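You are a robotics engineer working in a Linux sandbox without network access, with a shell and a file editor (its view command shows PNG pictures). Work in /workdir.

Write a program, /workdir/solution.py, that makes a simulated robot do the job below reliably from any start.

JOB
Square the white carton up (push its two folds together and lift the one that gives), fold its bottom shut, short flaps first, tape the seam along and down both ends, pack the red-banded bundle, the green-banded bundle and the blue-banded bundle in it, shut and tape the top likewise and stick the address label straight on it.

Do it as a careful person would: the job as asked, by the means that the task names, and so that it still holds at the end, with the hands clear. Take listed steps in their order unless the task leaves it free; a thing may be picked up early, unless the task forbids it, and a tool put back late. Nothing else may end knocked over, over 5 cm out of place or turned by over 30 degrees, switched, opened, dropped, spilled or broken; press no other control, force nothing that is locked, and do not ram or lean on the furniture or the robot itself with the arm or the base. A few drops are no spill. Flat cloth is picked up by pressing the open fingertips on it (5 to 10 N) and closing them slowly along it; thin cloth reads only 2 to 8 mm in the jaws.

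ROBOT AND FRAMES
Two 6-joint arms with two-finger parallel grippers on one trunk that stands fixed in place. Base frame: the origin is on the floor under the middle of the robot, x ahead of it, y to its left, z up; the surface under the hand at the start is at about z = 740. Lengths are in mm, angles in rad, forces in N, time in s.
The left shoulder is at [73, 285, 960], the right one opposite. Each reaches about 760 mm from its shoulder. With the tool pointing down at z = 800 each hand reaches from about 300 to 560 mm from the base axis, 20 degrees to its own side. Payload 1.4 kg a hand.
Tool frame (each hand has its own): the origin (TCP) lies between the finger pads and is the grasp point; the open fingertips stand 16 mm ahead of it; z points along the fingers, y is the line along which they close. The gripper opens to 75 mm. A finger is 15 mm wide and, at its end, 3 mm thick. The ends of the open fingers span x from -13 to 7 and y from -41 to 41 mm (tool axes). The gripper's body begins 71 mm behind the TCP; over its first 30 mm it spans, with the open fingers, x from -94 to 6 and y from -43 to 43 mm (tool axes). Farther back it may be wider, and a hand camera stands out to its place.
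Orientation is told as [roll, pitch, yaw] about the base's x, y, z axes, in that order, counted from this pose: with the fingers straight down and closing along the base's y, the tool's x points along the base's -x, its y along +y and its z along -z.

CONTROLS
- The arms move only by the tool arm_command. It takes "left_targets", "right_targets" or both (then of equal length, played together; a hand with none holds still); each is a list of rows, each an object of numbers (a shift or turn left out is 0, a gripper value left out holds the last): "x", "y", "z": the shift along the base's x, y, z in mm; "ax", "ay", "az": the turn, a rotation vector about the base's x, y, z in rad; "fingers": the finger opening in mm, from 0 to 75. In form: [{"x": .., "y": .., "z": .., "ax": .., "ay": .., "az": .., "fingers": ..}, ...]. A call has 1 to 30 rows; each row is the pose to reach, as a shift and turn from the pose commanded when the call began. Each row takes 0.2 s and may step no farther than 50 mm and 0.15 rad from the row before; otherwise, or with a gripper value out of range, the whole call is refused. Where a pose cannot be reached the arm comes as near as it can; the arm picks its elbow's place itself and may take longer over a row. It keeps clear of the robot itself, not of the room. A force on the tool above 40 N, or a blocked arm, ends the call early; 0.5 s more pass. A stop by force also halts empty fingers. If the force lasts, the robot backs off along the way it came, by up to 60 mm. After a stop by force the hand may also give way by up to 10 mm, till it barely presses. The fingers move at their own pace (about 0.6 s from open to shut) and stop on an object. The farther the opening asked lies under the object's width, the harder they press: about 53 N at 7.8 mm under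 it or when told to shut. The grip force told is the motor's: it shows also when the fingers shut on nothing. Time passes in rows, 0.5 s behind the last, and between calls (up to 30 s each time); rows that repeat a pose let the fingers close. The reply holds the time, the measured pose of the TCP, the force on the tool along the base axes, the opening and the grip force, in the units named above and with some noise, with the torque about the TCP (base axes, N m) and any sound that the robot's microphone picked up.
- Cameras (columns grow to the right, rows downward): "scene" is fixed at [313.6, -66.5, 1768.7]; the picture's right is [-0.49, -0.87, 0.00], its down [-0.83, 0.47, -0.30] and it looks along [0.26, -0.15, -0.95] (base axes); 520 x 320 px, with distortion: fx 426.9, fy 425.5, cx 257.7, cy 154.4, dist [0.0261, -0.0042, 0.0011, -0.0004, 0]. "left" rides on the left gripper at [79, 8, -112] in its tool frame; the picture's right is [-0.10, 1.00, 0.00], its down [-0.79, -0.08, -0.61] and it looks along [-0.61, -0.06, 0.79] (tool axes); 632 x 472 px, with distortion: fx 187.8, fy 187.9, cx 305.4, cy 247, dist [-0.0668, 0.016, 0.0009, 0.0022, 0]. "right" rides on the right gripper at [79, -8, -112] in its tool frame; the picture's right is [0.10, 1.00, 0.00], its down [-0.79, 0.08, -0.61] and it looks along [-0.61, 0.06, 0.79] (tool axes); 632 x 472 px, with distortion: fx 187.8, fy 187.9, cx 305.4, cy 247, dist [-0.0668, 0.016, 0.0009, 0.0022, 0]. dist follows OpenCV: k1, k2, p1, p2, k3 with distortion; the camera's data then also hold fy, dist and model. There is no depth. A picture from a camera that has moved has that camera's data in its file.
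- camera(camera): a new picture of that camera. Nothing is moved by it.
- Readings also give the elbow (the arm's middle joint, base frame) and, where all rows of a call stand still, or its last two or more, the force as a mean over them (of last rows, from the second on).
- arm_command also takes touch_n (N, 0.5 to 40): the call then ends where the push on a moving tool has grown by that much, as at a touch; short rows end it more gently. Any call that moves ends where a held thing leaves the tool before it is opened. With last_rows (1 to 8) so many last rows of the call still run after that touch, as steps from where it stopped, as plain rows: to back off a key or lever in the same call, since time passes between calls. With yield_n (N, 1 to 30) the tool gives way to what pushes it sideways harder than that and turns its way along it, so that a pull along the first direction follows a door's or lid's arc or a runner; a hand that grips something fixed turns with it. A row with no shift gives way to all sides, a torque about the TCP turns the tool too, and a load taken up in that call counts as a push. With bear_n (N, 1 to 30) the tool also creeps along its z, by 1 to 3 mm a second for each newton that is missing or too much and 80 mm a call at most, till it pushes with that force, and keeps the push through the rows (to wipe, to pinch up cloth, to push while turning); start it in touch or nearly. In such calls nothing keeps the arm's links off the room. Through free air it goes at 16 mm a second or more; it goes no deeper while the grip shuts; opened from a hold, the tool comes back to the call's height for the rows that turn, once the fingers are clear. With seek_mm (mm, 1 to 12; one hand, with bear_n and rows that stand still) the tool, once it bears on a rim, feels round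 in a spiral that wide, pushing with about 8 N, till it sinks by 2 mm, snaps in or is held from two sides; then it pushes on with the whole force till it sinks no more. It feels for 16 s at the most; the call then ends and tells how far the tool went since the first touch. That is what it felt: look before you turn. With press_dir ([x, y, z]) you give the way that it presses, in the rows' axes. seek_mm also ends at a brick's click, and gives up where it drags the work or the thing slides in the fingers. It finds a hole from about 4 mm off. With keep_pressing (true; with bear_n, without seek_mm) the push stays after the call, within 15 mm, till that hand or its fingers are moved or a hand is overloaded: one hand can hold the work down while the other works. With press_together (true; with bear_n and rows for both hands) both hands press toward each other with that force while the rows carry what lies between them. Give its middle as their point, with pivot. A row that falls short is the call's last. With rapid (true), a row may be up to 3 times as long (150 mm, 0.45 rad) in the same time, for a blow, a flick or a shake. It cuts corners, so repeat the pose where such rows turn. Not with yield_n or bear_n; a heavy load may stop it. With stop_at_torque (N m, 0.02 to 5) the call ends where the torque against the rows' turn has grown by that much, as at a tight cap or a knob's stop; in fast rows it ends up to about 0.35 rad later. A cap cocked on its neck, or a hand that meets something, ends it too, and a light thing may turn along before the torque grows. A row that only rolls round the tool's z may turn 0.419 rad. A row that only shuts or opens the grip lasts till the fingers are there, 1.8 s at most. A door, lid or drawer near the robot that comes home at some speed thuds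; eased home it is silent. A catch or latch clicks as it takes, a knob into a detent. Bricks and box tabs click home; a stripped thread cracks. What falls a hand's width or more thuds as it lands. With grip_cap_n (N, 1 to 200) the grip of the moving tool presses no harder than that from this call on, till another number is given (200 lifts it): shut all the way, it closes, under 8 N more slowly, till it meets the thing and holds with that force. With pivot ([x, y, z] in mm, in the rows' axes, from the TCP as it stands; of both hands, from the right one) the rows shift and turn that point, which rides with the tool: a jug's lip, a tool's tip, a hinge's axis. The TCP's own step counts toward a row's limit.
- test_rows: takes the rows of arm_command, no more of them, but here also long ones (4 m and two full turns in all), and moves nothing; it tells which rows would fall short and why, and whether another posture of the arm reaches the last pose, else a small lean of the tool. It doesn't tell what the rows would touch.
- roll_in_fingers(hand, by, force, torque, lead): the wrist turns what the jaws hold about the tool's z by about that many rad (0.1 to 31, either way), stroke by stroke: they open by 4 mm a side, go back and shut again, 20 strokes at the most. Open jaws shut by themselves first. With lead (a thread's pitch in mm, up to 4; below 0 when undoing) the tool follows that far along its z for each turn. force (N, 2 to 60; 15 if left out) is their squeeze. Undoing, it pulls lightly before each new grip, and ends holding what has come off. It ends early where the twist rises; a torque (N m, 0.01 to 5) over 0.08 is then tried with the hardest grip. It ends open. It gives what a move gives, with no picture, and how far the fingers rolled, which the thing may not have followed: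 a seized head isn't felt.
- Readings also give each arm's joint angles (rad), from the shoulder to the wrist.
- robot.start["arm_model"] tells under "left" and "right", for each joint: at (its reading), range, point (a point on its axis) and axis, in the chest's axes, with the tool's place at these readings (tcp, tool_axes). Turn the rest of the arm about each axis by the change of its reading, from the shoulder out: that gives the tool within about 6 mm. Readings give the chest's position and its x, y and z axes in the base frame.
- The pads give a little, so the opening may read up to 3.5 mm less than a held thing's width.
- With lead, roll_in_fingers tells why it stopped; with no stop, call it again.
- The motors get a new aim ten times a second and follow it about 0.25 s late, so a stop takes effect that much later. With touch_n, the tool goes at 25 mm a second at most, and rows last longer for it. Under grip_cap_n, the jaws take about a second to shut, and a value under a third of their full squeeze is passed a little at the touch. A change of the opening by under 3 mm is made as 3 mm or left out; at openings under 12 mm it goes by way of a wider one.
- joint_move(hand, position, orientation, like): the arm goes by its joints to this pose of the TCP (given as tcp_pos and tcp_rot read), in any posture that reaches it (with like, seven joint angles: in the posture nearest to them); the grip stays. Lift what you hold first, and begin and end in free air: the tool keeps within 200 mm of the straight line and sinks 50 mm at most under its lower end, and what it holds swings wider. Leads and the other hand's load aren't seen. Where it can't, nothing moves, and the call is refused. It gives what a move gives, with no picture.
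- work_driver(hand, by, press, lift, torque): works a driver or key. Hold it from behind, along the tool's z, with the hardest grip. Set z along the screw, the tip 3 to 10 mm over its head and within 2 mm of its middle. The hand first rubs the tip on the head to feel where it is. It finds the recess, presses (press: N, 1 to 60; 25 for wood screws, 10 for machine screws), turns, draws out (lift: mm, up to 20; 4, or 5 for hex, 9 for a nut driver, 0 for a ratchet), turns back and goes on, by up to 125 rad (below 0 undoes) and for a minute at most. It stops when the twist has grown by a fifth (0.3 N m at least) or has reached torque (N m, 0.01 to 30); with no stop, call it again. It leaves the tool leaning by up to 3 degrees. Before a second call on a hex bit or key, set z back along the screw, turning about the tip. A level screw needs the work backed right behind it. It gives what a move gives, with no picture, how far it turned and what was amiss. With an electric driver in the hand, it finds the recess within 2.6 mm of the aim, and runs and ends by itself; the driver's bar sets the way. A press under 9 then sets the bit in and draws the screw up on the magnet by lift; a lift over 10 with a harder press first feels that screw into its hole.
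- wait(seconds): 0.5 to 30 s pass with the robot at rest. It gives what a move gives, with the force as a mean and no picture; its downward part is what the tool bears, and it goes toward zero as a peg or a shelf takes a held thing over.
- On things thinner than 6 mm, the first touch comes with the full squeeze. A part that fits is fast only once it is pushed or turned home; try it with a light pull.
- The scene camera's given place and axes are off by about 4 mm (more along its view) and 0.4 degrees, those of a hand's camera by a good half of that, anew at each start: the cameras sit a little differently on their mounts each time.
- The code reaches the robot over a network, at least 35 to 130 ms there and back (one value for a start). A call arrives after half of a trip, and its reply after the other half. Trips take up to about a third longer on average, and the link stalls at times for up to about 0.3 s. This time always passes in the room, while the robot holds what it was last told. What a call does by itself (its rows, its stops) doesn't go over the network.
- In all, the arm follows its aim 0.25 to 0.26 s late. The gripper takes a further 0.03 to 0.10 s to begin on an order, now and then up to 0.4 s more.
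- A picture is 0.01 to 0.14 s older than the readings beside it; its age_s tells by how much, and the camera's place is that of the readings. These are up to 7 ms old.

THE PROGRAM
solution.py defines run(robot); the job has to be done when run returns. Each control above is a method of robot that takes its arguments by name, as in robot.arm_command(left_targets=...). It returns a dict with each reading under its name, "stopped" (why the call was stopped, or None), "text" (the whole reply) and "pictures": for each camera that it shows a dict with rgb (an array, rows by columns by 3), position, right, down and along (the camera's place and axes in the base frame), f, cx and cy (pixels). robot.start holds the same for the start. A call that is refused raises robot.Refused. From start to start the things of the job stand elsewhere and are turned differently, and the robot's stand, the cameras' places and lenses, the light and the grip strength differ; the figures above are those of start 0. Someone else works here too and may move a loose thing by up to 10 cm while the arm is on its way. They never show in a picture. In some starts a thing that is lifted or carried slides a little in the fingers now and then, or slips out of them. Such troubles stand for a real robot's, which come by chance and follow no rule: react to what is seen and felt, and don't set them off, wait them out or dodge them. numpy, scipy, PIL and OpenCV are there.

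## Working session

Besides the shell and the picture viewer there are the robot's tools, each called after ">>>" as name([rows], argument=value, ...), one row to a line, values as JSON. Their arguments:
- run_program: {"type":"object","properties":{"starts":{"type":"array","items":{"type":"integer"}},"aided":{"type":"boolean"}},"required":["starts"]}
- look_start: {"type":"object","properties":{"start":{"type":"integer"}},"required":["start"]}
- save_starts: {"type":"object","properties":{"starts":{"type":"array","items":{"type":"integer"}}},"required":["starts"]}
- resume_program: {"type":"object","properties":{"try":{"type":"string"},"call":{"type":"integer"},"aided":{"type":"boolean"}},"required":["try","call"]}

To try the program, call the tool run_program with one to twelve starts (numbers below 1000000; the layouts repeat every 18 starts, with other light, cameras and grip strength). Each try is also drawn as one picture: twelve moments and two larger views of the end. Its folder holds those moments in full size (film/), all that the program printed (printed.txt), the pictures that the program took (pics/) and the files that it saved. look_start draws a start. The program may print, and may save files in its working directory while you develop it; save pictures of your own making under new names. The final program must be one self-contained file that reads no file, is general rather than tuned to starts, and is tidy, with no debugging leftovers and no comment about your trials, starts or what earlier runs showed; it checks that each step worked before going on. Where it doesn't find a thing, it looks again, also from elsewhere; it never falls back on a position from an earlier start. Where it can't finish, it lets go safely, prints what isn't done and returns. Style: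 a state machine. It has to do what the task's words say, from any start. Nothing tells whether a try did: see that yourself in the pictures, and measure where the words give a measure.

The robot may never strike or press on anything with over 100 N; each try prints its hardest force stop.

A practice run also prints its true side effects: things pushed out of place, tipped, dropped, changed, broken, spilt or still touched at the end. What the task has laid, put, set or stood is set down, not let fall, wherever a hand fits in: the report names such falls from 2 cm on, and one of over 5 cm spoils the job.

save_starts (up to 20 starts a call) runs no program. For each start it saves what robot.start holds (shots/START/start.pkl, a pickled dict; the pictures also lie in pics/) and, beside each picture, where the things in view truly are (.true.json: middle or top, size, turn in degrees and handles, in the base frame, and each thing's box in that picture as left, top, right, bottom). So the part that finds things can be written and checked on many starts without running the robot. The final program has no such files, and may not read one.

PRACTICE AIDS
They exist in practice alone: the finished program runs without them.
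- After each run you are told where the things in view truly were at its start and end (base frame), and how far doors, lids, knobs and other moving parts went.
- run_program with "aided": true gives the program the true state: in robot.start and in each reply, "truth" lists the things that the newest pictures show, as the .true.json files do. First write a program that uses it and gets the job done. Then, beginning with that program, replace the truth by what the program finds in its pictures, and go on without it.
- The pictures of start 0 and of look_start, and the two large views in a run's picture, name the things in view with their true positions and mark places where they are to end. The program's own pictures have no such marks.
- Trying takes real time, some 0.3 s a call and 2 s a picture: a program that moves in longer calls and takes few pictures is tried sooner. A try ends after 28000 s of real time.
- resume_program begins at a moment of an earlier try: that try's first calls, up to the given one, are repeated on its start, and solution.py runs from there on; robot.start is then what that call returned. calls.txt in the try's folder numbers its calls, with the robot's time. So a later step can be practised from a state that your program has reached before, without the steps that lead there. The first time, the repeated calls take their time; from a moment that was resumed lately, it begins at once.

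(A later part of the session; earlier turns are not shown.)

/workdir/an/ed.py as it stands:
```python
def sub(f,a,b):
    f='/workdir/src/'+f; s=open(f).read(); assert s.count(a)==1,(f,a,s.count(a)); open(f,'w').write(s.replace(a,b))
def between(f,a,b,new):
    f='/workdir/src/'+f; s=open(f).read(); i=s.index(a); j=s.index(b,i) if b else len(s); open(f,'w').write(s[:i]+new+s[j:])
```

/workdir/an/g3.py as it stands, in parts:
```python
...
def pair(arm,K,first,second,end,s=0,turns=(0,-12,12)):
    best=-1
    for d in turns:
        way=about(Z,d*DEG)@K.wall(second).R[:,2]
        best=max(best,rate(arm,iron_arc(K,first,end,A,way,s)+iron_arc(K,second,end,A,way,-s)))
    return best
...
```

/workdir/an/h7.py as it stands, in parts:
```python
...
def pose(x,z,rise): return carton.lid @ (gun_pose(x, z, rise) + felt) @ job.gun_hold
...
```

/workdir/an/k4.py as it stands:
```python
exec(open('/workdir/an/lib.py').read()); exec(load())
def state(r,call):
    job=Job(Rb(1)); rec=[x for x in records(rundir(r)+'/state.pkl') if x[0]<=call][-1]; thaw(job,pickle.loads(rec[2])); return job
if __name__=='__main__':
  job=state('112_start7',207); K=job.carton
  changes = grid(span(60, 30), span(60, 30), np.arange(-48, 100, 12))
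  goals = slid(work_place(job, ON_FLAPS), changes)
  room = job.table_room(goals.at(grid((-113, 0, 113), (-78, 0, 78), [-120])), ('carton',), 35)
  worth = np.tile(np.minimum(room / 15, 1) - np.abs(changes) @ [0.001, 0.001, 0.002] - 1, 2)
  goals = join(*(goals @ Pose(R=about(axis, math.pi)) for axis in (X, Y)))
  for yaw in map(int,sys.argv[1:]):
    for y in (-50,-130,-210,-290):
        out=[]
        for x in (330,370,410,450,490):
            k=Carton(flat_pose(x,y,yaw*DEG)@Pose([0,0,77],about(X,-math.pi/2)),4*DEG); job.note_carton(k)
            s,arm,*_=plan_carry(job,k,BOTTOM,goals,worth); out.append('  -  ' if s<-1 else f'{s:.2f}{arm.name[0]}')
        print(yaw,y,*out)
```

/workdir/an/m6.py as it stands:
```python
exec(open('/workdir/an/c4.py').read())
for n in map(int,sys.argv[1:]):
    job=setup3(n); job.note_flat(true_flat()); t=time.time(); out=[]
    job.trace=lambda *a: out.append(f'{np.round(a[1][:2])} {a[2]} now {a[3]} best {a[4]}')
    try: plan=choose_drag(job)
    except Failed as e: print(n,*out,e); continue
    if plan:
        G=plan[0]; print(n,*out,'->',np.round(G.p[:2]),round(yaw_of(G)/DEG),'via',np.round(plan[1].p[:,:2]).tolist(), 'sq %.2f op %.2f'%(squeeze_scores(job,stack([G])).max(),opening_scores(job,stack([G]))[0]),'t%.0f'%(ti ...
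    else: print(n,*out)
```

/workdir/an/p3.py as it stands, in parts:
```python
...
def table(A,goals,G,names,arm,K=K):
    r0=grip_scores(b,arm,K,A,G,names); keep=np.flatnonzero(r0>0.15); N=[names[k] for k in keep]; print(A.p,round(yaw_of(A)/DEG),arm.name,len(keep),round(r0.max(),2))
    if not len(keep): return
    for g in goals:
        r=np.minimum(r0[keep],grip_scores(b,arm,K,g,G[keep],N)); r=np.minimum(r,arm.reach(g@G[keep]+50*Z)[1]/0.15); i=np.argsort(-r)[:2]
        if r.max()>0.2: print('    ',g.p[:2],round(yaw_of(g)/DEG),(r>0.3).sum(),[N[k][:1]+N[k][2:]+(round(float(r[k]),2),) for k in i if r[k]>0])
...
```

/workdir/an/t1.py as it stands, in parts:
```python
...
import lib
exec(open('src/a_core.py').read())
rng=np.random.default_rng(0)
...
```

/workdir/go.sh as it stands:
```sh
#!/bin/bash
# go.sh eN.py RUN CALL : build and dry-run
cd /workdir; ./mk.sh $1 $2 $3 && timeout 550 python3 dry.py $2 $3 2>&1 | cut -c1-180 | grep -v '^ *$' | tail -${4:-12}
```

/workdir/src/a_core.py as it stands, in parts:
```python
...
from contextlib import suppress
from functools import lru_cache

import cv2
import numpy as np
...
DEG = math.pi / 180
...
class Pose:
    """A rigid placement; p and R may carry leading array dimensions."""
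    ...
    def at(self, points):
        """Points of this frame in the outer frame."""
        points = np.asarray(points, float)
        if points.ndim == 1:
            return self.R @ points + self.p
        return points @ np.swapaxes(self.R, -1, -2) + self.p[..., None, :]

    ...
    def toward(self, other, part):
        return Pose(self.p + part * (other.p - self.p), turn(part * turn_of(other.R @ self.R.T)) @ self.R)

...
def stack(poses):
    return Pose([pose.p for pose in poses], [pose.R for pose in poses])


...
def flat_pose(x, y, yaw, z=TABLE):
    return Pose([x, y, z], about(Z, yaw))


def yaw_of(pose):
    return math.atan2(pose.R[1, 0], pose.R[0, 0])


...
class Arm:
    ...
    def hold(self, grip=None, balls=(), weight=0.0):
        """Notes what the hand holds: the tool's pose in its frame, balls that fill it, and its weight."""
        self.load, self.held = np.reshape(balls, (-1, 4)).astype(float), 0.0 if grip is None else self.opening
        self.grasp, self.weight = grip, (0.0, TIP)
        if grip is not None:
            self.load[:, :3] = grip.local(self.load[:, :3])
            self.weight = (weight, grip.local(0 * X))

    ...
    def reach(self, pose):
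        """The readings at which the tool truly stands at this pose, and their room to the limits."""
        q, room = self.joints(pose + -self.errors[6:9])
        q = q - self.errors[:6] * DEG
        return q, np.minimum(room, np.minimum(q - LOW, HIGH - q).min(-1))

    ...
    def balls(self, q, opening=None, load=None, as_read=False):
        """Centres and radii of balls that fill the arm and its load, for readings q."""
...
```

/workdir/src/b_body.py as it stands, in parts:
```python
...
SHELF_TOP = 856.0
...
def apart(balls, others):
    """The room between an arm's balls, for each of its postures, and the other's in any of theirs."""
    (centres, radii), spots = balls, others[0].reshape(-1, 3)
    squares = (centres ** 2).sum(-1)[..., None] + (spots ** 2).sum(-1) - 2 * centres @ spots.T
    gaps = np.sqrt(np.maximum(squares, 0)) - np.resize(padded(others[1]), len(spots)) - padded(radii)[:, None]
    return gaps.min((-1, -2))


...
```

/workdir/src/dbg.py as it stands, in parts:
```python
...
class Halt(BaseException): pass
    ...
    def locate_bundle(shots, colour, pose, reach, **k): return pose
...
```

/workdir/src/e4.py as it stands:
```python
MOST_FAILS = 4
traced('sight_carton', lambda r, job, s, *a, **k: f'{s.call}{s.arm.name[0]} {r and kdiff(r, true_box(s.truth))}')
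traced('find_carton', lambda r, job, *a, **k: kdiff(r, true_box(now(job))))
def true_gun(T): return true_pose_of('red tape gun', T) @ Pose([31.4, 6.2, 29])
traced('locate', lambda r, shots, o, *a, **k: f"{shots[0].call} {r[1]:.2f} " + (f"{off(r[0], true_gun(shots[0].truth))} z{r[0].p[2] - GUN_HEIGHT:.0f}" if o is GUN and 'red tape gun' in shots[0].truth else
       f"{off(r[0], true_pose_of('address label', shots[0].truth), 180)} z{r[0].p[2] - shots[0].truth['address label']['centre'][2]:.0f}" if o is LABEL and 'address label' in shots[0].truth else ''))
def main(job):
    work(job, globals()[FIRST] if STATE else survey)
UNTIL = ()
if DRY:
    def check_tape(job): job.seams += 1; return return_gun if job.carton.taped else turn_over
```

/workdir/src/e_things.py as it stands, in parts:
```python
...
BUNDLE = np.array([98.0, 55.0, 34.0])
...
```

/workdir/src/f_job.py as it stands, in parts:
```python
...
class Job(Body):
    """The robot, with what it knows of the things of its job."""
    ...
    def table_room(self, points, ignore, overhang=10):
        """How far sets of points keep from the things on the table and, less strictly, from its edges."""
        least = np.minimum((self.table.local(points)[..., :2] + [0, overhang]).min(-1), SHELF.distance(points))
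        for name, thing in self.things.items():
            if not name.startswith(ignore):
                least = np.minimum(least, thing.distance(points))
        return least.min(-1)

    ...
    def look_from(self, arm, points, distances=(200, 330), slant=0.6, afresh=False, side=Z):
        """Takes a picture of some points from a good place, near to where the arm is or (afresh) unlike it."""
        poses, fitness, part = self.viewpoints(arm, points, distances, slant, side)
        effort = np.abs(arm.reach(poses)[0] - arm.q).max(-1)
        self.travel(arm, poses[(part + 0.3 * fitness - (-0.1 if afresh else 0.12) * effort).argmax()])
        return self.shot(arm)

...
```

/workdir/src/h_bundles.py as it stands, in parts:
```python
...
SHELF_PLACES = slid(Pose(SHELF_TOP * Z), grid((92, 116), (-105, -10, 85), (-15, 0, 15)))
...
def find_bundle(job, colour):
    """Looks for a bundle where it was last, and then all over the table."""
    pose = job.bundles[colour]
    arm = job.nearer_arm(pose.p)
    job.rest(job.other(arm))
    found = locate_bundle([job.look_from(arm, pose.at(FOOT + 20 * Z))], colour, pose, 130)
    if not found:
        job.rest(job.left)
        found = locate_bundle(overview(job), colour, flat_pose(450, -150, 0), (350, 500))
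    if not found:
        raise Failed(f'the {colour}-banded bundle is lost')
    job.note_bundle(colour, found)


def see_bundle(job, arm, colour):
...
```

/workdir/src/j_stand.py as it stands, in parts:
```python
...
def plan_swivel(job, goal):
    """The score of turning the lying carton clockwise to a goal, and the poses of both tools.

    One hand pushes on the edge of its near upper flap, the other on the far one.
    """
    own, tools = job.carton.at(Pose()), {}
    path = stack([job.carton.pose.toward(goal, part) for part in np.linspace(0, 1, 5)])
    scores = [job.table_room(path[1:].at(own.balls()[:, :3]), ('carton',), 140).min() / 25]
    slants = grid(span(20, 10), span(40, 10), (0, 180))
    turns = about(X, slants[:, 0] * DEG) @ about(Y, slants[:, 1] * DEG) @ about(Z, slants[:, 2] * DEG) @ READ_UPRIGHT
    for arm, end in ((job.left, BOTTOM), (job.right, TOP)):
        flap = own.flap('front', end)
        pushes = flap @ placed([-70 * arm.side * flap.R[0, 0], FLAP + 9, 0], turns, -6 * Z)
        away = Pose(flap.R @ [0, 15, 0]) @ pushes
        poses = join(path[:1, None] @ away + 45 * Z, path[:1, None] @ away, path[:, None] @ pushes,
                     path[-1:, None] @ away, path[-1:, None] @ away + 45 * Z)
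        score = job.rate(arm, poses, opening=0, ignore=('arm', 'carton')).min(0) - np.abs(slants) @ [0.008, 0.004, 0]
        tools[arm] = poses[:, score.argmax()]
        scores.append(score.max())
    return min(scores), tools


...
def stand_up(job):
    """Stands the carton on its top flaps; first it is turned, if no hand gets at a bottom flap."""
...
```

```bash
cd /workdir && cat > /tmp/e.py <<'E'
import sys; sys.path.insert(0,'/workdir/an')
from ed import *
sub('j_stand.py','''    own, tools = job.carton.at(Pose()), {}
    path = stack([job.carton.pose.toward(goal, part) for part in np.linspace(0, 1, 5)])
    scores = [job.table_room(path[1:].at(own.balls()[:, :3]), ('carton',), 140).min() / 25]
''','''    own, options = job.carton.at(Pose()), []
    path = stack([job.carton.pose.toward(goal, part) for part in np.linspace(0, 1, 5)])
    room = job.table_room(path[1:].at(own.balls()[:, :3]), ('carton',), 140).min()
''')
sub('j_stand.py','''        tools[arm] = poses[:, score.argmax()]
        scores.append(score.max())
    return min(scores), tools
''','''        options.append([(score[k], poses[:, k], arm.balls(arm.reach(poses[::2, k])[0], 0)) for k in np.argsort(-score)[:12]])
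    pairs = []
    for (first, left, (ours, radii)), (second, right, (theirs, _)) in product(*options):
        between = min(apart((one, radii), (other, radii)) for one, other in zip(ours, theirs))
        pairs.append((min(first, second, room / 25, 0.2 + between / 30), {job.left: left, job.right: right}))
    return max(pairs, key=lambda pair: pair[0])
''')
sub('a_core.py','from functools import lru_cache\n','from functools import lru_cache\nfrom itertools import product\n')
E
python3 /tmp/e.py; cat > an/m16.py <<'E'
__name__='x'; exec(open('/workdir/an/k4.py').read())
import time
_ps=plan_swivel
def plan_swivel(job,goal):
    r=_ps(job,goal); out.append('%.2f'%r[0]); return r
def swivel(job,goal,tools): out.append(f'SWIVEL {yaw_of(goal)/DEG:.0f}')
def carry_carton(job,arm,*a): out.append('CARRY '+arm.name)
def find_carton(job): return job.carton
Job.rest=lambda *a:None
Job.trace=lambda j,*a:out.append(str(a))
for r,c in (('112_start1',180),('112_start7',222),('112_start13',176),('112_start16',167)):
    job=state(r,c); out=[]; t=time.time(); 
    for a in job.arms: a.hold()
    stand_up(job); print(r,*out,round(time.time()-t))
E
python3 an/m16.py; python3 an/m6.py 5 6 8 14 9 13
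```

```text
112_start1 0.80 0.80 0.80 0.80 0.80 0.80 0.80 0.80 0.80 0.76 0.76 0.68 ('stand', np.float64(-9.0), np.float64(1.04)) SWIVEL -117 10
112_start7 0.92 0.92 0.92 0.48 0.92 0.92 0.21 0.92 0.92 -0.03 0.88 0.88 ('stand', np.float64(-9.0), np.float64(1.04)) SWIVEL -120 9
112_start13 -0.20 0.21 0.91 -0.20 0.20 0.89 -0.20 0.22 0.87 -0.20 0.20 0.83 ('stand', np.float64(-9.0), np.float64(1.04)) SWIVEL -129 8
112_start16 -0.22 0.58 0.92 -0.22 0.46 0.92 -0.23 0.47 0.92 -0.23 0.49 0.88 ('stand', np.float64(-9.0), np.float64(0.99)) SWIVEL -134 8
5 [ 284. -126.] -144 now -6.99 best 0.16 -> [ 350. -136.] -88 via [[284.0, -126.0], [317.0, -61.0], [350.0, -136.0]] sq 0.81 op 0.36 t4
6 [ 258. -300.] -135 now -2.24 best 0.36 -> [ 338. -232.] -104 via [[258.0, -300.0], [298.0, -266.0], [338.0, -232.0]] sq 0.95 op 0.43 t4
8 [ 209. -270.] -129 now -1.51 best 0.12 -> [ 314. -220.] -100 via [[214.0, -273.0], [267.0, -247.0], [319.0, -220.0]] sq 0.56 op 0.25 t4
14 [ 258. -300.] -135 now -2.24 best 0.45 -> [ 338. -244.] -104 via [[258.0, -300.0], [298.0, -272.0], [338.0, -244.0]] sq 0.90 op 0.40 t4
9 [ 324. -227.] -135 now -5.27 best 0.16 -> [ 362. -196.] -100 via [[324.0, -227.0], [310.0, -179.0], [362.0, -196.0]] sq 0.65 op 0.57 t4
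13 [ 280. -288.] -134 now -2.77 best 0.36 -> [ 338. -256.] -108 via [[280.0, -288.0], [295.0, -258.0], [338.0, -256.0]] sq 1.00 op 0.81 t4
```

```bash
cd /workdir && cat an/calls.py; python3 an/calls.py 112_start7 88 97 l 2>&1 | cut -c1-200; python3 an/calls.py 112_start7 120 128 l | cut -c1-200; python3 an/calls.py 112_start10 93 101 r | cut -c1-200; grep -l "held thing left" runs/*/printed.txt; sed -n 14,45p runs/112_start7/printed.txt | cut -c1-150
```

```text
"""calls.py RUN_startN a b [hands]: the readings of some calls"""
import sys,pickle,re,numpy as np
np.set_printoptions(precision=0,suppress=True)
d='/workdir/runs/'+sys.argv[1]; f=open(d+'/log.pkl','rb'); L=[]
while True:
    try: L.append(pickle.load(f))
    except EOFError: break
m=re.findall(r'^BASE = (\d+)',open(d+'/solution.py').read(),re.M); base=int(m[-1]) if m else 0
for k in range(int(sys.argv[2]),int(sys.argv[3])+1):
    l=L[k-base]; s=f"{k} t{l.get('t',0):.1f}"
    for h in ('left','right'):
        if h[0] in (sys.argv[4] if len(sys.argv)>4 else 'lr') and h+'_tcp_pos' in l: s+=f" {h[0]}{np.array(l[h+'_tcp_pos'])} F{np.array(l[h+'_contact_force'])} o{l[h+'_opening']:.1f}"
    if len(sys.argv)>5: s+=' '+' '.join(f"{np.array(t['centre'])}{t.get('yaw',0):.0f}" for t in l.get('truth') or [] if sys.argv[5] in t['name'])
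    print(re.sub(' +',' ',s).replace('. ',' ').replace('.]',']').replace('[ ','['))
88 t174.5 l[505 47 805] F[-6 5 -0] o72.2
89 t175.3 l[502 49 795] F[4 -2 -1] o72.2
90 t176.0 l[503 49 800] F[-3 2 -0] o72.2
91 t176.9 l[504 46 805] F[7 -4 -1] o72.2
92 t178.2 l[505 46 775] F[-2 2 0] o72.2
93 t179.0 l[503 48 762] F[3 -2 -0] o72.2
94 t180.6 l[504 48 762] F[-2 2 -1] o54.2
95 t182.0 l[504 49 799] F[-1 -0 -2] o54.2
96 t184.8 l[301 -56 883] F[-2 1 -0] o0.0
97 t185.6 l[301 -56 883] F[-1 1 -0] o0.0
120 t225.2 l[633 4 806] F[-4 2 1] o72.2
121 t226.2 l[635 4 801] F[-1 1 1] o72.2
122 t227.8 l[637 3 762] F[3 -2 0] o72.2
123 t228.9 l[635 4 758] F[10 -5 -1] o72.2
124 t229.9 l[632 5 758] F[8 -4 -2] o72.2
125 t230.8 l[635 4 765] F[-10 4 1] o72.2
126 t232.8 l[635 5 767] F[0 -0 -0] o54.2
127 t234.6 l[640 2 815] F[7 -4 -2] o0.0
128 t235.6 l[640 2 812] F[1 -1 -0] o0.0
93 t185.4 r[455 -48 801] F[5 4 0] o75.0
94 t186.5 r[451 -48 797] F[2 2 0] o75.0
95 t187.6 r[452 -48 800] F[-1 -0 -0] o75.0
96 t189.3 r[455 -45 771] F[-0 0 1] o75.0
97 t190.3 r[453 -47 763] F[-8 -5 0] o75.0
98 t192.2 r[454 -47 762] F[0 -1 1] o54.3
99 t193.6 r[452 -49 802] F[-1 -1 -2] o54.3
100 t196.9 r[236 23 894] F[-0 -1 -0] o0.0
101 t198.3 r[236 23 894] F[0 -1 -0] o0.0
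runs/051_start1/printed.txt
runs/112_start10/printed.txt
runs/112_start7/printed.txt
[68] -> shelve t=0 real=250
   locate 71 1.00 
   locate 85 0.86 
[85] -> shelve t=0 real=291
   locate 87 1.00 
STOP 96 stopped in row 7 (left hand): the held thing left the tool; the commanded pose is now the measured one
  FAIL 96 Failed something has slipped from the left hand at: shelve:1554 < <genexpr>:1554 < to_shelf:1528 < move_bundle:1516
shelve: something has slipped from the left hand
[99] -> shelve t=191 real=798
   locate 101 0.82 
   locate 103 1.00 
   locate 117 0.62 
[117] -> shelve t=0 real=835
   locate 119 1.00 
STOP 127 stopped in row 4 (left hand): the held thing left the tool; the commanded pose is now the measured one
  FAIL 127 Failed something has slipped from the left hand at: shelve:1554 < <genexpr>:1554 < to_shelf:1528 < move_bundle:1515
shelve: something has slipped from the left hand
[130] -> shelve t=241 real=868
   locate 132 1.00 
   locate 135 1.00 
  FAIL 143 Failed the blue-banded bundle was not gripped at: shelve:1554 < <genexpr>:1554 < to_shelf:1528 < move_bundle:1515
shelve: the blue-banded bundle was not gripped
[146] -> shelve t=269 real=903
   locate 148 1.00 
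   locate 160 0.67 
[160] -> shelve t=0 real=938
[160] -> place_flat t=0 real=938
   locate 163 0.93 
[167] -> place_flat t=319 real=973
   locate 169 0.95 
[173] -> place_flat t=334 real=995
   locate 175 0.99 
```

```bash
cd /workdir && cat src/g_survey.py src/c_see.py; free -m
```

```text
# ---------------------------------------------------------------- getting to know the place

def overview(job):
    """Pictures of the whole table from high above."""
    arm, shots = job.right, []
    for heading, roll in ((0.55, 1.2), (1.0, 0), (0.15, -1.6), (-0.4, -1.2), (-1.0, -1.7), (-1.0, 1.2)):
        job.travel(arm, arm.tool([heading, -0.1, 1.45, 1.5, math.pi / 2, roll]))
        shots.append(job.shot(arm))
    return shots


def find_flat(shots):
    """The flat carton's pose and the sightings of it, in pictures that are not yet calibrated."""
    guesses = [search([shot], FLAT, flat_pose(350, -250, 0), (240, 300), 90, 20) for shot in shots]
    guesses += [slid(guess, (0, 0, 180)) for guess in guesses]
    seen = [list(filter(None, (sighting(shot, FLAT.at(guess)) for shot in shots))) for guess in guesses]
    return max(zip(guesses, seen), key=lambda pair: sum(len(one[1]) for one in pair[1]))


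def find_table(shots, things):
    """The frame in the table's front left corner, x along its front, given places of things that lie on it."""
    changes = grid(np.arange(-560, -30, 6), [0], span(24, 1.5))
    poses = flat_pose(*things.mean(0)[:2], 0) @ Pose(R=about(Z, (changes[:, 2] - 135) * DEG)) @ Pose(changes * X)
    poses = poses[poses.inverse().at(things)[..., 0].min(-1) > 15]
    side = poses[support(shots, TABLE_SIDE, poses, 7).argmax()]
    x = fit(shots, lambda x: TABLE_SIDE.at(side.nudged([x[0], 0, 0, 0, 0, x[1]])), (8, 2))[0]
    side = side.nudged([x[0], 0, 0, 0, 0, x[1]])
    depths = side.local(things)[:, 1].min() + np.arange(-260, -18, 3.0)
    points = side.at(grid(depths, np.arange(20, 900, 10), [0])[:, [1, 0, 2]])
    total, count = 0, 0
    for shot in shots:
        white, warm = (shot.colour_at(colour, points).reshape(len(depths), -1, 8) for colour in (whiteness, warmth))
        step = sum(np.abs((values[4:] - values[:-4]).mean(-1)) for values in (np.log(white + 0.1), warm))
        usual = middle(white[warm > 0.3])
        wood = ((warm[4:] > 0.3) & (white[:-4] < 1.25 * usual + 0.6)).all(-1) & np.isfinite(step)
        total, count = total + np.where(wood, np.minimum(step, 0.2), 0).sum(-1), count + wood.sum(-1)
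    return side @ Pose(depths[2 + (total / (count + 15)).argmax()] * Y)


def feeder_part(shots, label):
    """How much of the feeder's dark foot shows where it would, behind a label that lies so."""
    points = label.at(grid(span(50, 10), (50, 65, 78), [-50]))
    return sum(((shot.colour_at(warmth, points) < 0.1) & (shot.colour_at(whiteness, points) < 0.9)).sum()
               for shot in shots)


def locate_label(shots, pose, reach):
    """The pose of the label on its feeder, or None."""
    pose, part = locate(shots, LABEL, pose, reach, 90, 9)
    return max((pose, slid(pose, (0, 0, 180))), key=lambda one: feeder_part(shots, one)) if part > 0.4 else None


def place_things(job, shots):
    """Finds the things on the table in pictures, and notes them as obstacles. Gives the names of those not found."""
    missing = []
    for colour in BANDS:
        pose = locate_bundle(shots, colour, flat_pose(500, -50, 0), (300, 400))
        job.note_bundle(colour, pose) if pose else missing.append(f'the {colour}-banded bundle')
    pose = locate_label(shots, flat_pose(640, -50, 0, LABEL_HEIGHT), (260, 360))
    job.note_label(pose) if pose else missing.append('the label')
    pose, part = locate(shots, GUN, flat_pose(200, -550, 0, GUN_HEIGHT), (260, 240), 180, 12)
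    job.note_gun(pose) if part > 0.4 else missing.append('the tape gun')
    pose, part = locate(shots, LEAFLET, flat_pose(520, -380, -125 * DEG), (260, 340), 60, 18)
    if part > 0.4:
        job.things['leaflet'] = block(pose @ LEAN, (-215, 0, -30), (215, 312, 4))
    job.table = find_table(shots, np.array([pose.p for pose in (job.flat, *job.bundles.values())]))
    job.things['wall'] = block(job.table, (-200, -2000, -800), (0, 2000, 2000))
    return missing


def varied_views(job, arm, count):
    """Tool poses that show the flat carton from postures as unlike as can be, in a short order."""
    poses, _, part = job.viewpoints(arm, job.flat.at(FLAT.points[::8]), (200, 430), 0.45, count=15000)
    q = arm.reach(poses)[0]
    q = q[(job.clearance(arm, q) > 45) & (part > min(0.6, 0.8 * part.max()))]
    chosen, order = [arm.q], [arm.q]
    while len(chosen) <= min(count, len(q)):
        chosen.append(q[np.min([norm((q - one) * [1.5, 1.5, 1.5, 1, 1, 0.6]) for one in chosen], 0).argmax()])
    chosen.pop(0)
    while chosen:
        order.append(chosen.pop(int(np.argmin([np.abs(one - order[-1]).max() for one in chosen]))))
    return [arm.true_pose(one) for one in order[1:]]


def study_arm(job, arm, sightings):
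    """Learns an arm's errors by looking at the flat carton from many sides. Gives the pictures."""
    shots = []
    for pose in varied_views(job, arm, 10):
        job.travel(arm, pose, margin=30)
        shots.append(job.shot(arm))
        seen = sighting(shots[-1], FLAT.at(job.flat))
        if seen:
            sightings.append(seen)
            job.flat = calibrate(sightings, FLAT, job.flat)[0]
    return shots


def survey(job):
    """Finds the things, and learns from the flat carton how far the arms are off their readings."""
    job.rest(job.left)
    job.shot(job.left)
    shots = overview(job)
    guess, sightings = find_flat(shots)
    if len(sightings) < 2:
        raise Failed('the flat carton is not in sight')
    job.flat = calibrate(sightings, FLAT, guess)[0]
    job.note_flat(job.flat)
    place_things(job, shots)
    for arm in (job.right, job.left):
        study_arm(job, arm, sightings)
        job.rest(arm)
    if len(sightings) < 12:
        raise Failed('the flat carton was not seen often enough')
    missing = place_things(job, overview(job))
    if missing:
        raise Failed('not found: ' + ', '.join(missing))
    return shelve


# ---------------------------------------------------------------- seeing

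def whiteness(rgb):
    return rgb.min(-1) / 80


def hues(rgb):
    """How much redder, and how much bluer, than green each pixel is."""
    logs = np.log(rgb + 10)
    return logs[..., 0] - logs[..., 1], logs[..., 2] - logs[..., 1]


def unlettered(values):
    """Fills in the thin white lettering on a coloured ground."""
    return cv2.morphologyEx(values, cv2.MORPH_CLOSE, np.ones((5, 5)))


def redness(rgb):
    red, blue = hues(rgb)
    return unlettered(np.maximum(red + 0.35 * np.minimum(blue, 0), 0.15))


def greenness(rgb):
    red, blue = hues(rgb)
    return unlettered(1.5 * np.maximum(-red - np.maximum(blue, 0), -0.1))


def blueness(rgb):
    return unlettered(np.maximum(-warmth(rgb), -0.2))


def warmth(rgb):
    red, blue = hues(rgb)
    return red - blue


def middle(values):
    """The median of those values that are known; NaN if there are too few."""
    values = np.ravel(values)
    return np.median(values[np.isfinite(values)]) if np.isfinite(values).sum() > 2 else np.nan


def mount_of(arm, picture):
    """The camera's pose in the tool frame."""
    return arm.read.inverse() @ Pose(picture['position'], axes(picture['along'], x=np.array(picture['right'])))


class Shot:
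    """A picture from a hand's camera, freed of its distortion, with the robot itself blanked out."""

    def __init__(self, body, arm, picture):
        self.arm, self.bent, self.mount = arm, arm.bent(), mount_of(arm, picture)
        lens = np.array([[picture['f'], 0, picture['cx']], [0, picture['fy'], picture['cy']], [0, 0, 1]])
        self.lens = lens + [[0, 0, 24], [0, 0, 16], [0, 0, 0]]
        height, width = picture['rgb'].shape[:2]
        self.size = (width + 48, height + 32)
        u, v = cv2.initUndistortRectifyMap(lens, np.array(picture['dist'], float), None, self.lens, self.size,
                                           cv2.CV_32FC1)
        self.rgb = cv2.remap(picture['rgb'], u, v, cv2.INTER_CUBIC, borderMode=cv2.BORDER_REPLICATE)
        self.blank = (u < 2) | (u > width - 3) | (v < 2) | (v > height - 3) | self.robot_in_view(body)
        self.blank[[0, -1]] = self.blank[:, [0, -1]] = True

    def robot_in_view(self, body):
        camera = self.camera()
        rows, columns = (np.arange(1.5, n, 4) for n in self.size[::-1])
        rays = unit(grid(rows, columns, [1])[:, [1, 0, 2]] @ np.linalg.inv(self.lens).T)
        covered = np.zeros(len(rays), bool)
        for arm in body.arms:
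            centres, radii = arm.balls(arm.q, arm.opening)
            centres, radii = camera.local(centres), radii + (4 if arm is self.arm else 10)
            apart = norm(centres)
            far = apart > radii + 26
            covered |= (rays @ centres[far].T > np.sqrt(apart[far] ** 2 - radii[far] ** 2)).any(-1)
        return cv2.resize(covered.reshape(len(rows), -1).astype(np.uint8), self.size) > 0

    def camera(self, errors=None):
        errors = self.arm.errors if errors is None else errors
        return (self.arm.true_pose(self.bent, errors) @ self.mount).nudged(errors[9:])

    def pixels(self, local):
        """Pixels of points in the camera's frame; those behind it come out far outside the picture."""
        depth = np.maximum(local[..., 2:], 1e-3)
        return local[..., :2] / depth * np.diag(self.lens)[:2] + self.lens[:2, 2]

    @lru_cache(maxsize=26)
    def layer(self, colour, blur):
        """A measure of colour at each pixel; NaN where the picture is blank."""
        values = colour(cv2.GaussianBlur(self.rgb.astype(np.float32), (0, 0), 0.6))
        return np.where(self.blank, np.float32('nan'), cv2.GaussianBlur(values, (0, 0), blur or 0.1))

    def pick(self, colour, pixels, blur=1):
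        u, v = (np.clip(pixels[..., k] + 0.5, 0, self.size[k] - 1).astype(np.int32) for k in (0, 1))
        return self.layer(colour, blur)[v, u]

    def colour_at(self, colour, points, blocks=()):
        """The colour at which points show; NaN where they are hidden."""
        camera = self.camera()
        values = self.pick(colour, self.pixels(camera.local(points)))
        for thing in (SHELF, *blocks):
            values[thing.hides(camera.p, points)] = np.nan
        return values

    def trace(self, outline, camera):
        """Where the points of an outline show, and the outward normals of their edges in the picture."""
        at, ahead, beside = (self.pixels(camera.local(outline.points + d)) for d in (0, outline.along, outline.out))
        normal = unit((ahead - at)[:, ::-1] * [1, -1] + 1e-9)
        return at, normal * np.sign(((beside - at) * normal).sum(-1))[:, None]

    def edges(self, outline, camera, radius, blocks=()):
        """Seeks the steepest fall of colour across an outline, within a radius in pixels.

        Gives the numbers of the points for which one is found, its pixels and normals, and how many were in view.
        """
        at, normal = self.trace(outline, camera)
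        shown = outline.faces(camera.p) & np.isfinite(self.pick(outline.colour, at, 0))
        for thing in (SHELF, *blocks):
            shown &= ~thing.hides(camera.p, outline.points)
        index, steps = np.flatnonzero(shown), span(radius + 0.75, 0.25)
        line = at[index, None] + steps[:, None] * normal[index, None]
        values = map_coordinates(self.layer(outline.colour, 0), [line[..., 1], line[..., 0]], order=1, cval=np.nan)
        fall, steps = np.nan_to_num(values[:, :-6] - values[:, 6:]), steps[3:-3]
        peak, top = fall.argmax(1), fall.max(1)
        weight = np.clip(fall - 0.7 * top[:, None], 0, None) * (np.abs(steps - steps[peak][:, None]) < 2)
        found = at[index] + ((weight * steps).sum(1) / (weight.sum(1) + 1e-9))[:, None] * normal[index]
        good = (top > 0.14) & (peak > 0) & (peak < len(steps) - 1)
        return index[good], found[good], normal[index[good]], len(index)


class Outline:
    """Points on the edges at which a colour falls off.

    Each comes with the way along its edge, the way out of its face, that face's normal, and the normal of
    a like face across the edge (or zero), which has to be turned away for the edge to show.
    """

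    def __init__(self, colour, rows):
        self.colour, self.rows = colour, np.reshape(rows, (-1, 5, 3))
        self.points, self.along, self.out, self.face, self.across = self.rows.transpose(1, 0, 2)

    def __add__(self, other):
        return Outline(self.colour, np.vstack([self.rows, other.rows]))

    def __getitem__(self, index):
        return Outline(self.colour, self.rows[index])

    def at(self, pose):
        rows = self.rows @ pose.R.T
        rows[:, 0] += pose.p
        return Outline(self.colour, rows)

    def beside(self, normal):
        """The same edges with a like face of this normal across them."""
        rows = self.rows.copy()
        rows[:, 4] = normal
        return Outline(self.colour, rows)

    def faces(self, eye):
        """Which points are turned so that they show from an eye (or an array of eyes)."""
        return ((eye @ self.face.T > (self.points * self.face).sum(-1))
                & (eye @ self.across.T <= (self.points * self.across).sum(-1)))


def edge(a, b, out, face=Z, across=(0, 0, 0), spacing=5.0):
    """The rows of an outline for one straight edge."""
    a, b = np.array(a, float), np.array(b, float)
    count = max(1, round(norm(b - a) / spacing) - 1)
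    return [(a + (b - a) * (k + 1) / (count + 1), unit(b - a), out, face, across) for k in range(count)]


def rectangle(low, high, z, spacing=5.0):
    """The rows of an outline for a level rectangle."""
    (x0, y0), (x1, y1) = low, high
    return [row for a, b, out in (((x0, y0), (x1, y0), -Y), ((x1, y0), (x1, y1), X), ((x1, y1), (x0, y1), Y),
                                  ((x0, y1), (x0, y0), -X)) for row in edge((*a, z), (*b, z), out, spacing=spacing)]


def support(shots, outline, poses, gap):
    """How much the colour falls across an outline, from a gap inside to a gap outside, at each of the poses."""
    total = np.zeros(len(poses.p))
    pairs = np.vstack([outline.points - gap * outline.out, outline.points + gap * outline.out])
    for shot in shots:
        seen = shot.camera().inverse() @ poses
        blur = int(np.clip(0.6 * gap * shot.lens[0, 0] / np.median(norm(seen.at(pairs.mean(0)))), 1, 5))
        for part in np.array_split(np.arange(len(total)), len(total) * len(pairs) // 200000 + 1):
            inner, outer = np.split(shot.pick(outline.colour, shot.pixels(seen[part].at(pairs)), blur), 2, -1)
            shown = outline.faces(seen[part].inverse().p)
            total[part] += np.nansum(np.clip(inner - outer, -0.4, 0.7) * shown, -1)
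    return total


def search(shots, outline, pose, reach, swing, step, pull=0.0):
    """The pose with the most support for an outline, within a reach (x, y) and a swing (degrees) of a first one.

    Pull is the support that the square of the distance from the first one costs.
    """
    per_mm = 1.3 / DEG / norm(outline.points[:, :2]).max()
    changes = grid(*(span(r, step) for r in np.broadcast_to(reach, 2)), span(swing, step * per_mm))
    thinned = outline[np.unique(np.linspace(0, len(outline.points) - 1, max(40, 2000000 // len(changes))).astype(int))]
    scores = support(shots, thinned, slid(pose, changes), 0.8 * step) - pull * norm(changes[:, :2]) ** 2
    while step > 2.5:
        step /= 2
        near = grid(*[(-step, 0, step)] * 3) * [1, 1, per_mm * (swing > 0)]
        changes = np.unique(np.round((changes[np.argsort(-scores)[:16], None] + near).reshape(-1, 3), 3), axis=0)
        scores = support(shots, outline, slid(pose, changes), max(step, 2.5)) - pull * norm(changes[:, :2]) ** 2
    return slid(pose, changes[scores.argmax()])


def fit(shots, model, spread, blocks=(), radii=(5, 3, 2)):
    """Fits the unknowns of a model, which gives an outline for them, to the edges in pictures.

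    Gives the unknowns, their doubt, and the part of the outline in view that lies on an edge.
    """
    x, cameras = np.zeros(len(spread)), [shot.camera() for shot in shots]
    for radius in radii:
        outline = model(x)
        marks = [shot.edges(outline, camera, radius, blocks) for shot, camera in zip(shots, cameras)]

        def misfit(unknowns):
            points = model(unknowns).points
            return np.concatenate([((shot.pixels(camera.local(points[index])) - found) * normal).sum(-1)
                                   for shot, camera, (index, found, normal, _) in zip(shots, cameras, marks)])

        x, doubt = solve(misfit, x, spread, max(0.6, radius / 5), 4)
    return x, doubt, (np.abs(misfit(x)) < 1.3).sum() / max(sum(mark[3] for mark in marks), 20)


def locate(shots, outline, pose, reach, swing, step, blocks=(), rise=0.01):
    """Seeks a rigid thing that lies level. Gives its pose and how much of it was found, 0 if too little.

    Rise is the doubt about its height, as the arm that carries the camera sees it.
    """
    pose = search(shots, outline, pose, reach, swing, step)
    x, doubt, part = fit(shots, lambda x: outline.at(slid(pose, x[:3]) + x[3] * Z), (8, 8, 6, rise), blocks)
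    return slid(pose, x[:3]) + x[3] * Z, part * (doubt[:3].max() < 2 + rise / 3)


def locate_held(shot, outline, hold, doubt, arm=None):
    """The tool's pose in the frame of a thing that may have slid, and tipped by some degrees, in the fingers."""
    tool, own = (arm or shot.arm).true_pose(), outline.at(hold.inverse())
    changes, found = grid(span(24, 3), [0], span(15, 3), span(4 * doubt, 4)), []
    slips = Pose(changes[:, :3], about(Y, changes[:, 3] * DEG))
    scores = support([shot], own, tool @ slips, 2.5) * (1 - norm(changes) / 150)
    for slip in [slips[k] for k in np.argsort(-scores)[:3]] + [Pose()]:
        x, _, part = fit([shot], lambda x: own.at(tool @ slip.nudged(x)), (4, 0.7, 2 * doubt, 0.2, doubt, 0.4),
                         radii=(8, 5, 3, 2))
        found.append((part - norm(slip.nudged(x).p) / 200, hold @ slip.nudged(x).inverse()))
    part, seen = max(found, key=lambda one: one[0])
    return seen if part > 0.4 else hold


def sighting(shot, outline):
    """Lays an outline on a picture whose camera may be some degrees off; gives the edges found, or None."""
    camera = shot.camera()
    change = grid([0], [0], [0], span(7.2, 1.2), span(7.2, 1.2), span(5, 2.5))
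    turned = Pose(camera.p, camera.R @ turn(change[:, 3:] * DEG))
    change = change[support([shot], outline[::2], camera @ turned.inverse(), 5).argmax()]
    for radius in (8, 5, 3, 2):
        index, found, normal, shown = shot.edges(outline, camera.nudged(change), radius)
        if len(index) < max(40, 0.45 * shown):
            return None

        def misfit(x):
            return ((shot.pixels(camera.nudged(x).local(outline.points[index])) - found) * normal).sum(-1)

        change = solve(misfit, change, [15] * 3 + [4] * 3, max(0.4, radius / 6), 4)[0]
    return (shot, index, found, normal) if np.median(np.abs(misfit(change))) < 0.5 else None


def calibrate(sightings, outline, pose):
    """Finds the errors of the arms, and the pose of a thing on the table, from its outline in many pictures."""
    arms = list({shot.arm: None for shot, *_ in sightings})

    def misfit(x):
        points, parts = slid(pose, x[:3]).at(outline.points), []
        for shot, index, found, normal in sightings:
            camera = shot.camera(x[3:].reshape(-1, 15)[arms.index(shot.arm)])
            parts.append(((shot.pixels(camera.local(points[index[::2]])) - found[::2]) * normal[::2]).sum(-1))
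        return np.concatenate(parts)

    spread = np.array([40, 40, 8] + ([1.5] * 6 + [12, 4, 2] + [2.5] * 3 + [0.2] * 3) * len(arms)) / 1.5
    x = solve(misfit, np.zeros(len(spread)), spread, 0.4, 9)[0]
    for arm, errors in zip(arms, x[3:].reshape(-1, 15)):
        arm.errors = errors
    return slid(pose, x[:3]), np.median(np.abs(misfit(x)))
               total        used        free      shared  buff/cache   available
Mem:            3984         334        3516          13         362        3649
Swap:              0           0           0
```

```bash
cd /workdir && cat > /tmp/e.py <<'E'
import sys; sys.path.insert(0,'/workdir/an')
from ed import *
sub('h_bundles.py','''and then all over the table."""''','''and then all over the table and the shelf."""''')
sub('h_bundles.py','''(350, 500))
    if not found:
''','''(350, 500))
    if not found:
        shot = job.look_from(job.right, SHELF_PLACES.at(BUNDLE * Z), (230, 360), 0.8)
        found = locate_bundle([shot], colour, flat_pose(100, -20, 0, SHELF_TOP), (70, 200))
    if not found:
''')
E
python3 /tmp/e.py; (./go.sh e4.py 112_start7 85 400 | grep -vE "sight_carton|^   \[|locate |find_carton" | tail -40)
```

```text
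[169] -> stand_up t=169 real=23
[188] -> line_up t=169 real=29
[192] -> fold_short t=169 real=31
[213] -> fold_short t=169 real=32
[234] -> line_up t=169 real=34
[239] -> fold_short t=169 real=38
[239] -> fold_long t=169 real=38
[286] -> swing t=169 real=39
[286] -> take_gun t=169 real=39
[302] -> take_gun t=169 real=40
[312] -> tape t=169 real=41
[340] -> put_gun_down t=169 real=44
[348] -> check_tape t=169 real=46
[348] -> turn_over t=169 real=46
NEAR 364 right leaflet -19
[364] -> line_up t=169 real=51
[381] -> line_up t=169 real=55
[386] -> pack t=169 real=58
[407] -> pack t=169 real=60
[427] -> pack t=169 real=61
[446] -> line_up t=169 real=62
[450] -> fold_short t=169 real=65
[472] -> fold_short t=169 real=66
[492] -> line_up t=169 real=67
[497] -> fold_short t=169 real=70
[497] -> fold_long t=169 real=70
[544] -> swing t=169 real=71
[544] -> take_gun t=169 real=72
[554] -> tape t=169 real=72
[582] -> put_gun_down t=169 real=74
[590] -> check_tape t=169 real=76
[590] -> return_gun t=169 real=76
[606] -> return_gun t=169 real=83
[608] -> reach_label t=169 real=83
[624] -> reach_label t=169 real=92
[631] -> take_label t=169 real=93
[638] -> stick_label t=169 real=93
[647] -> press_label t=169 real=94
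The carton is packed, taped and labelled.
end 665
```

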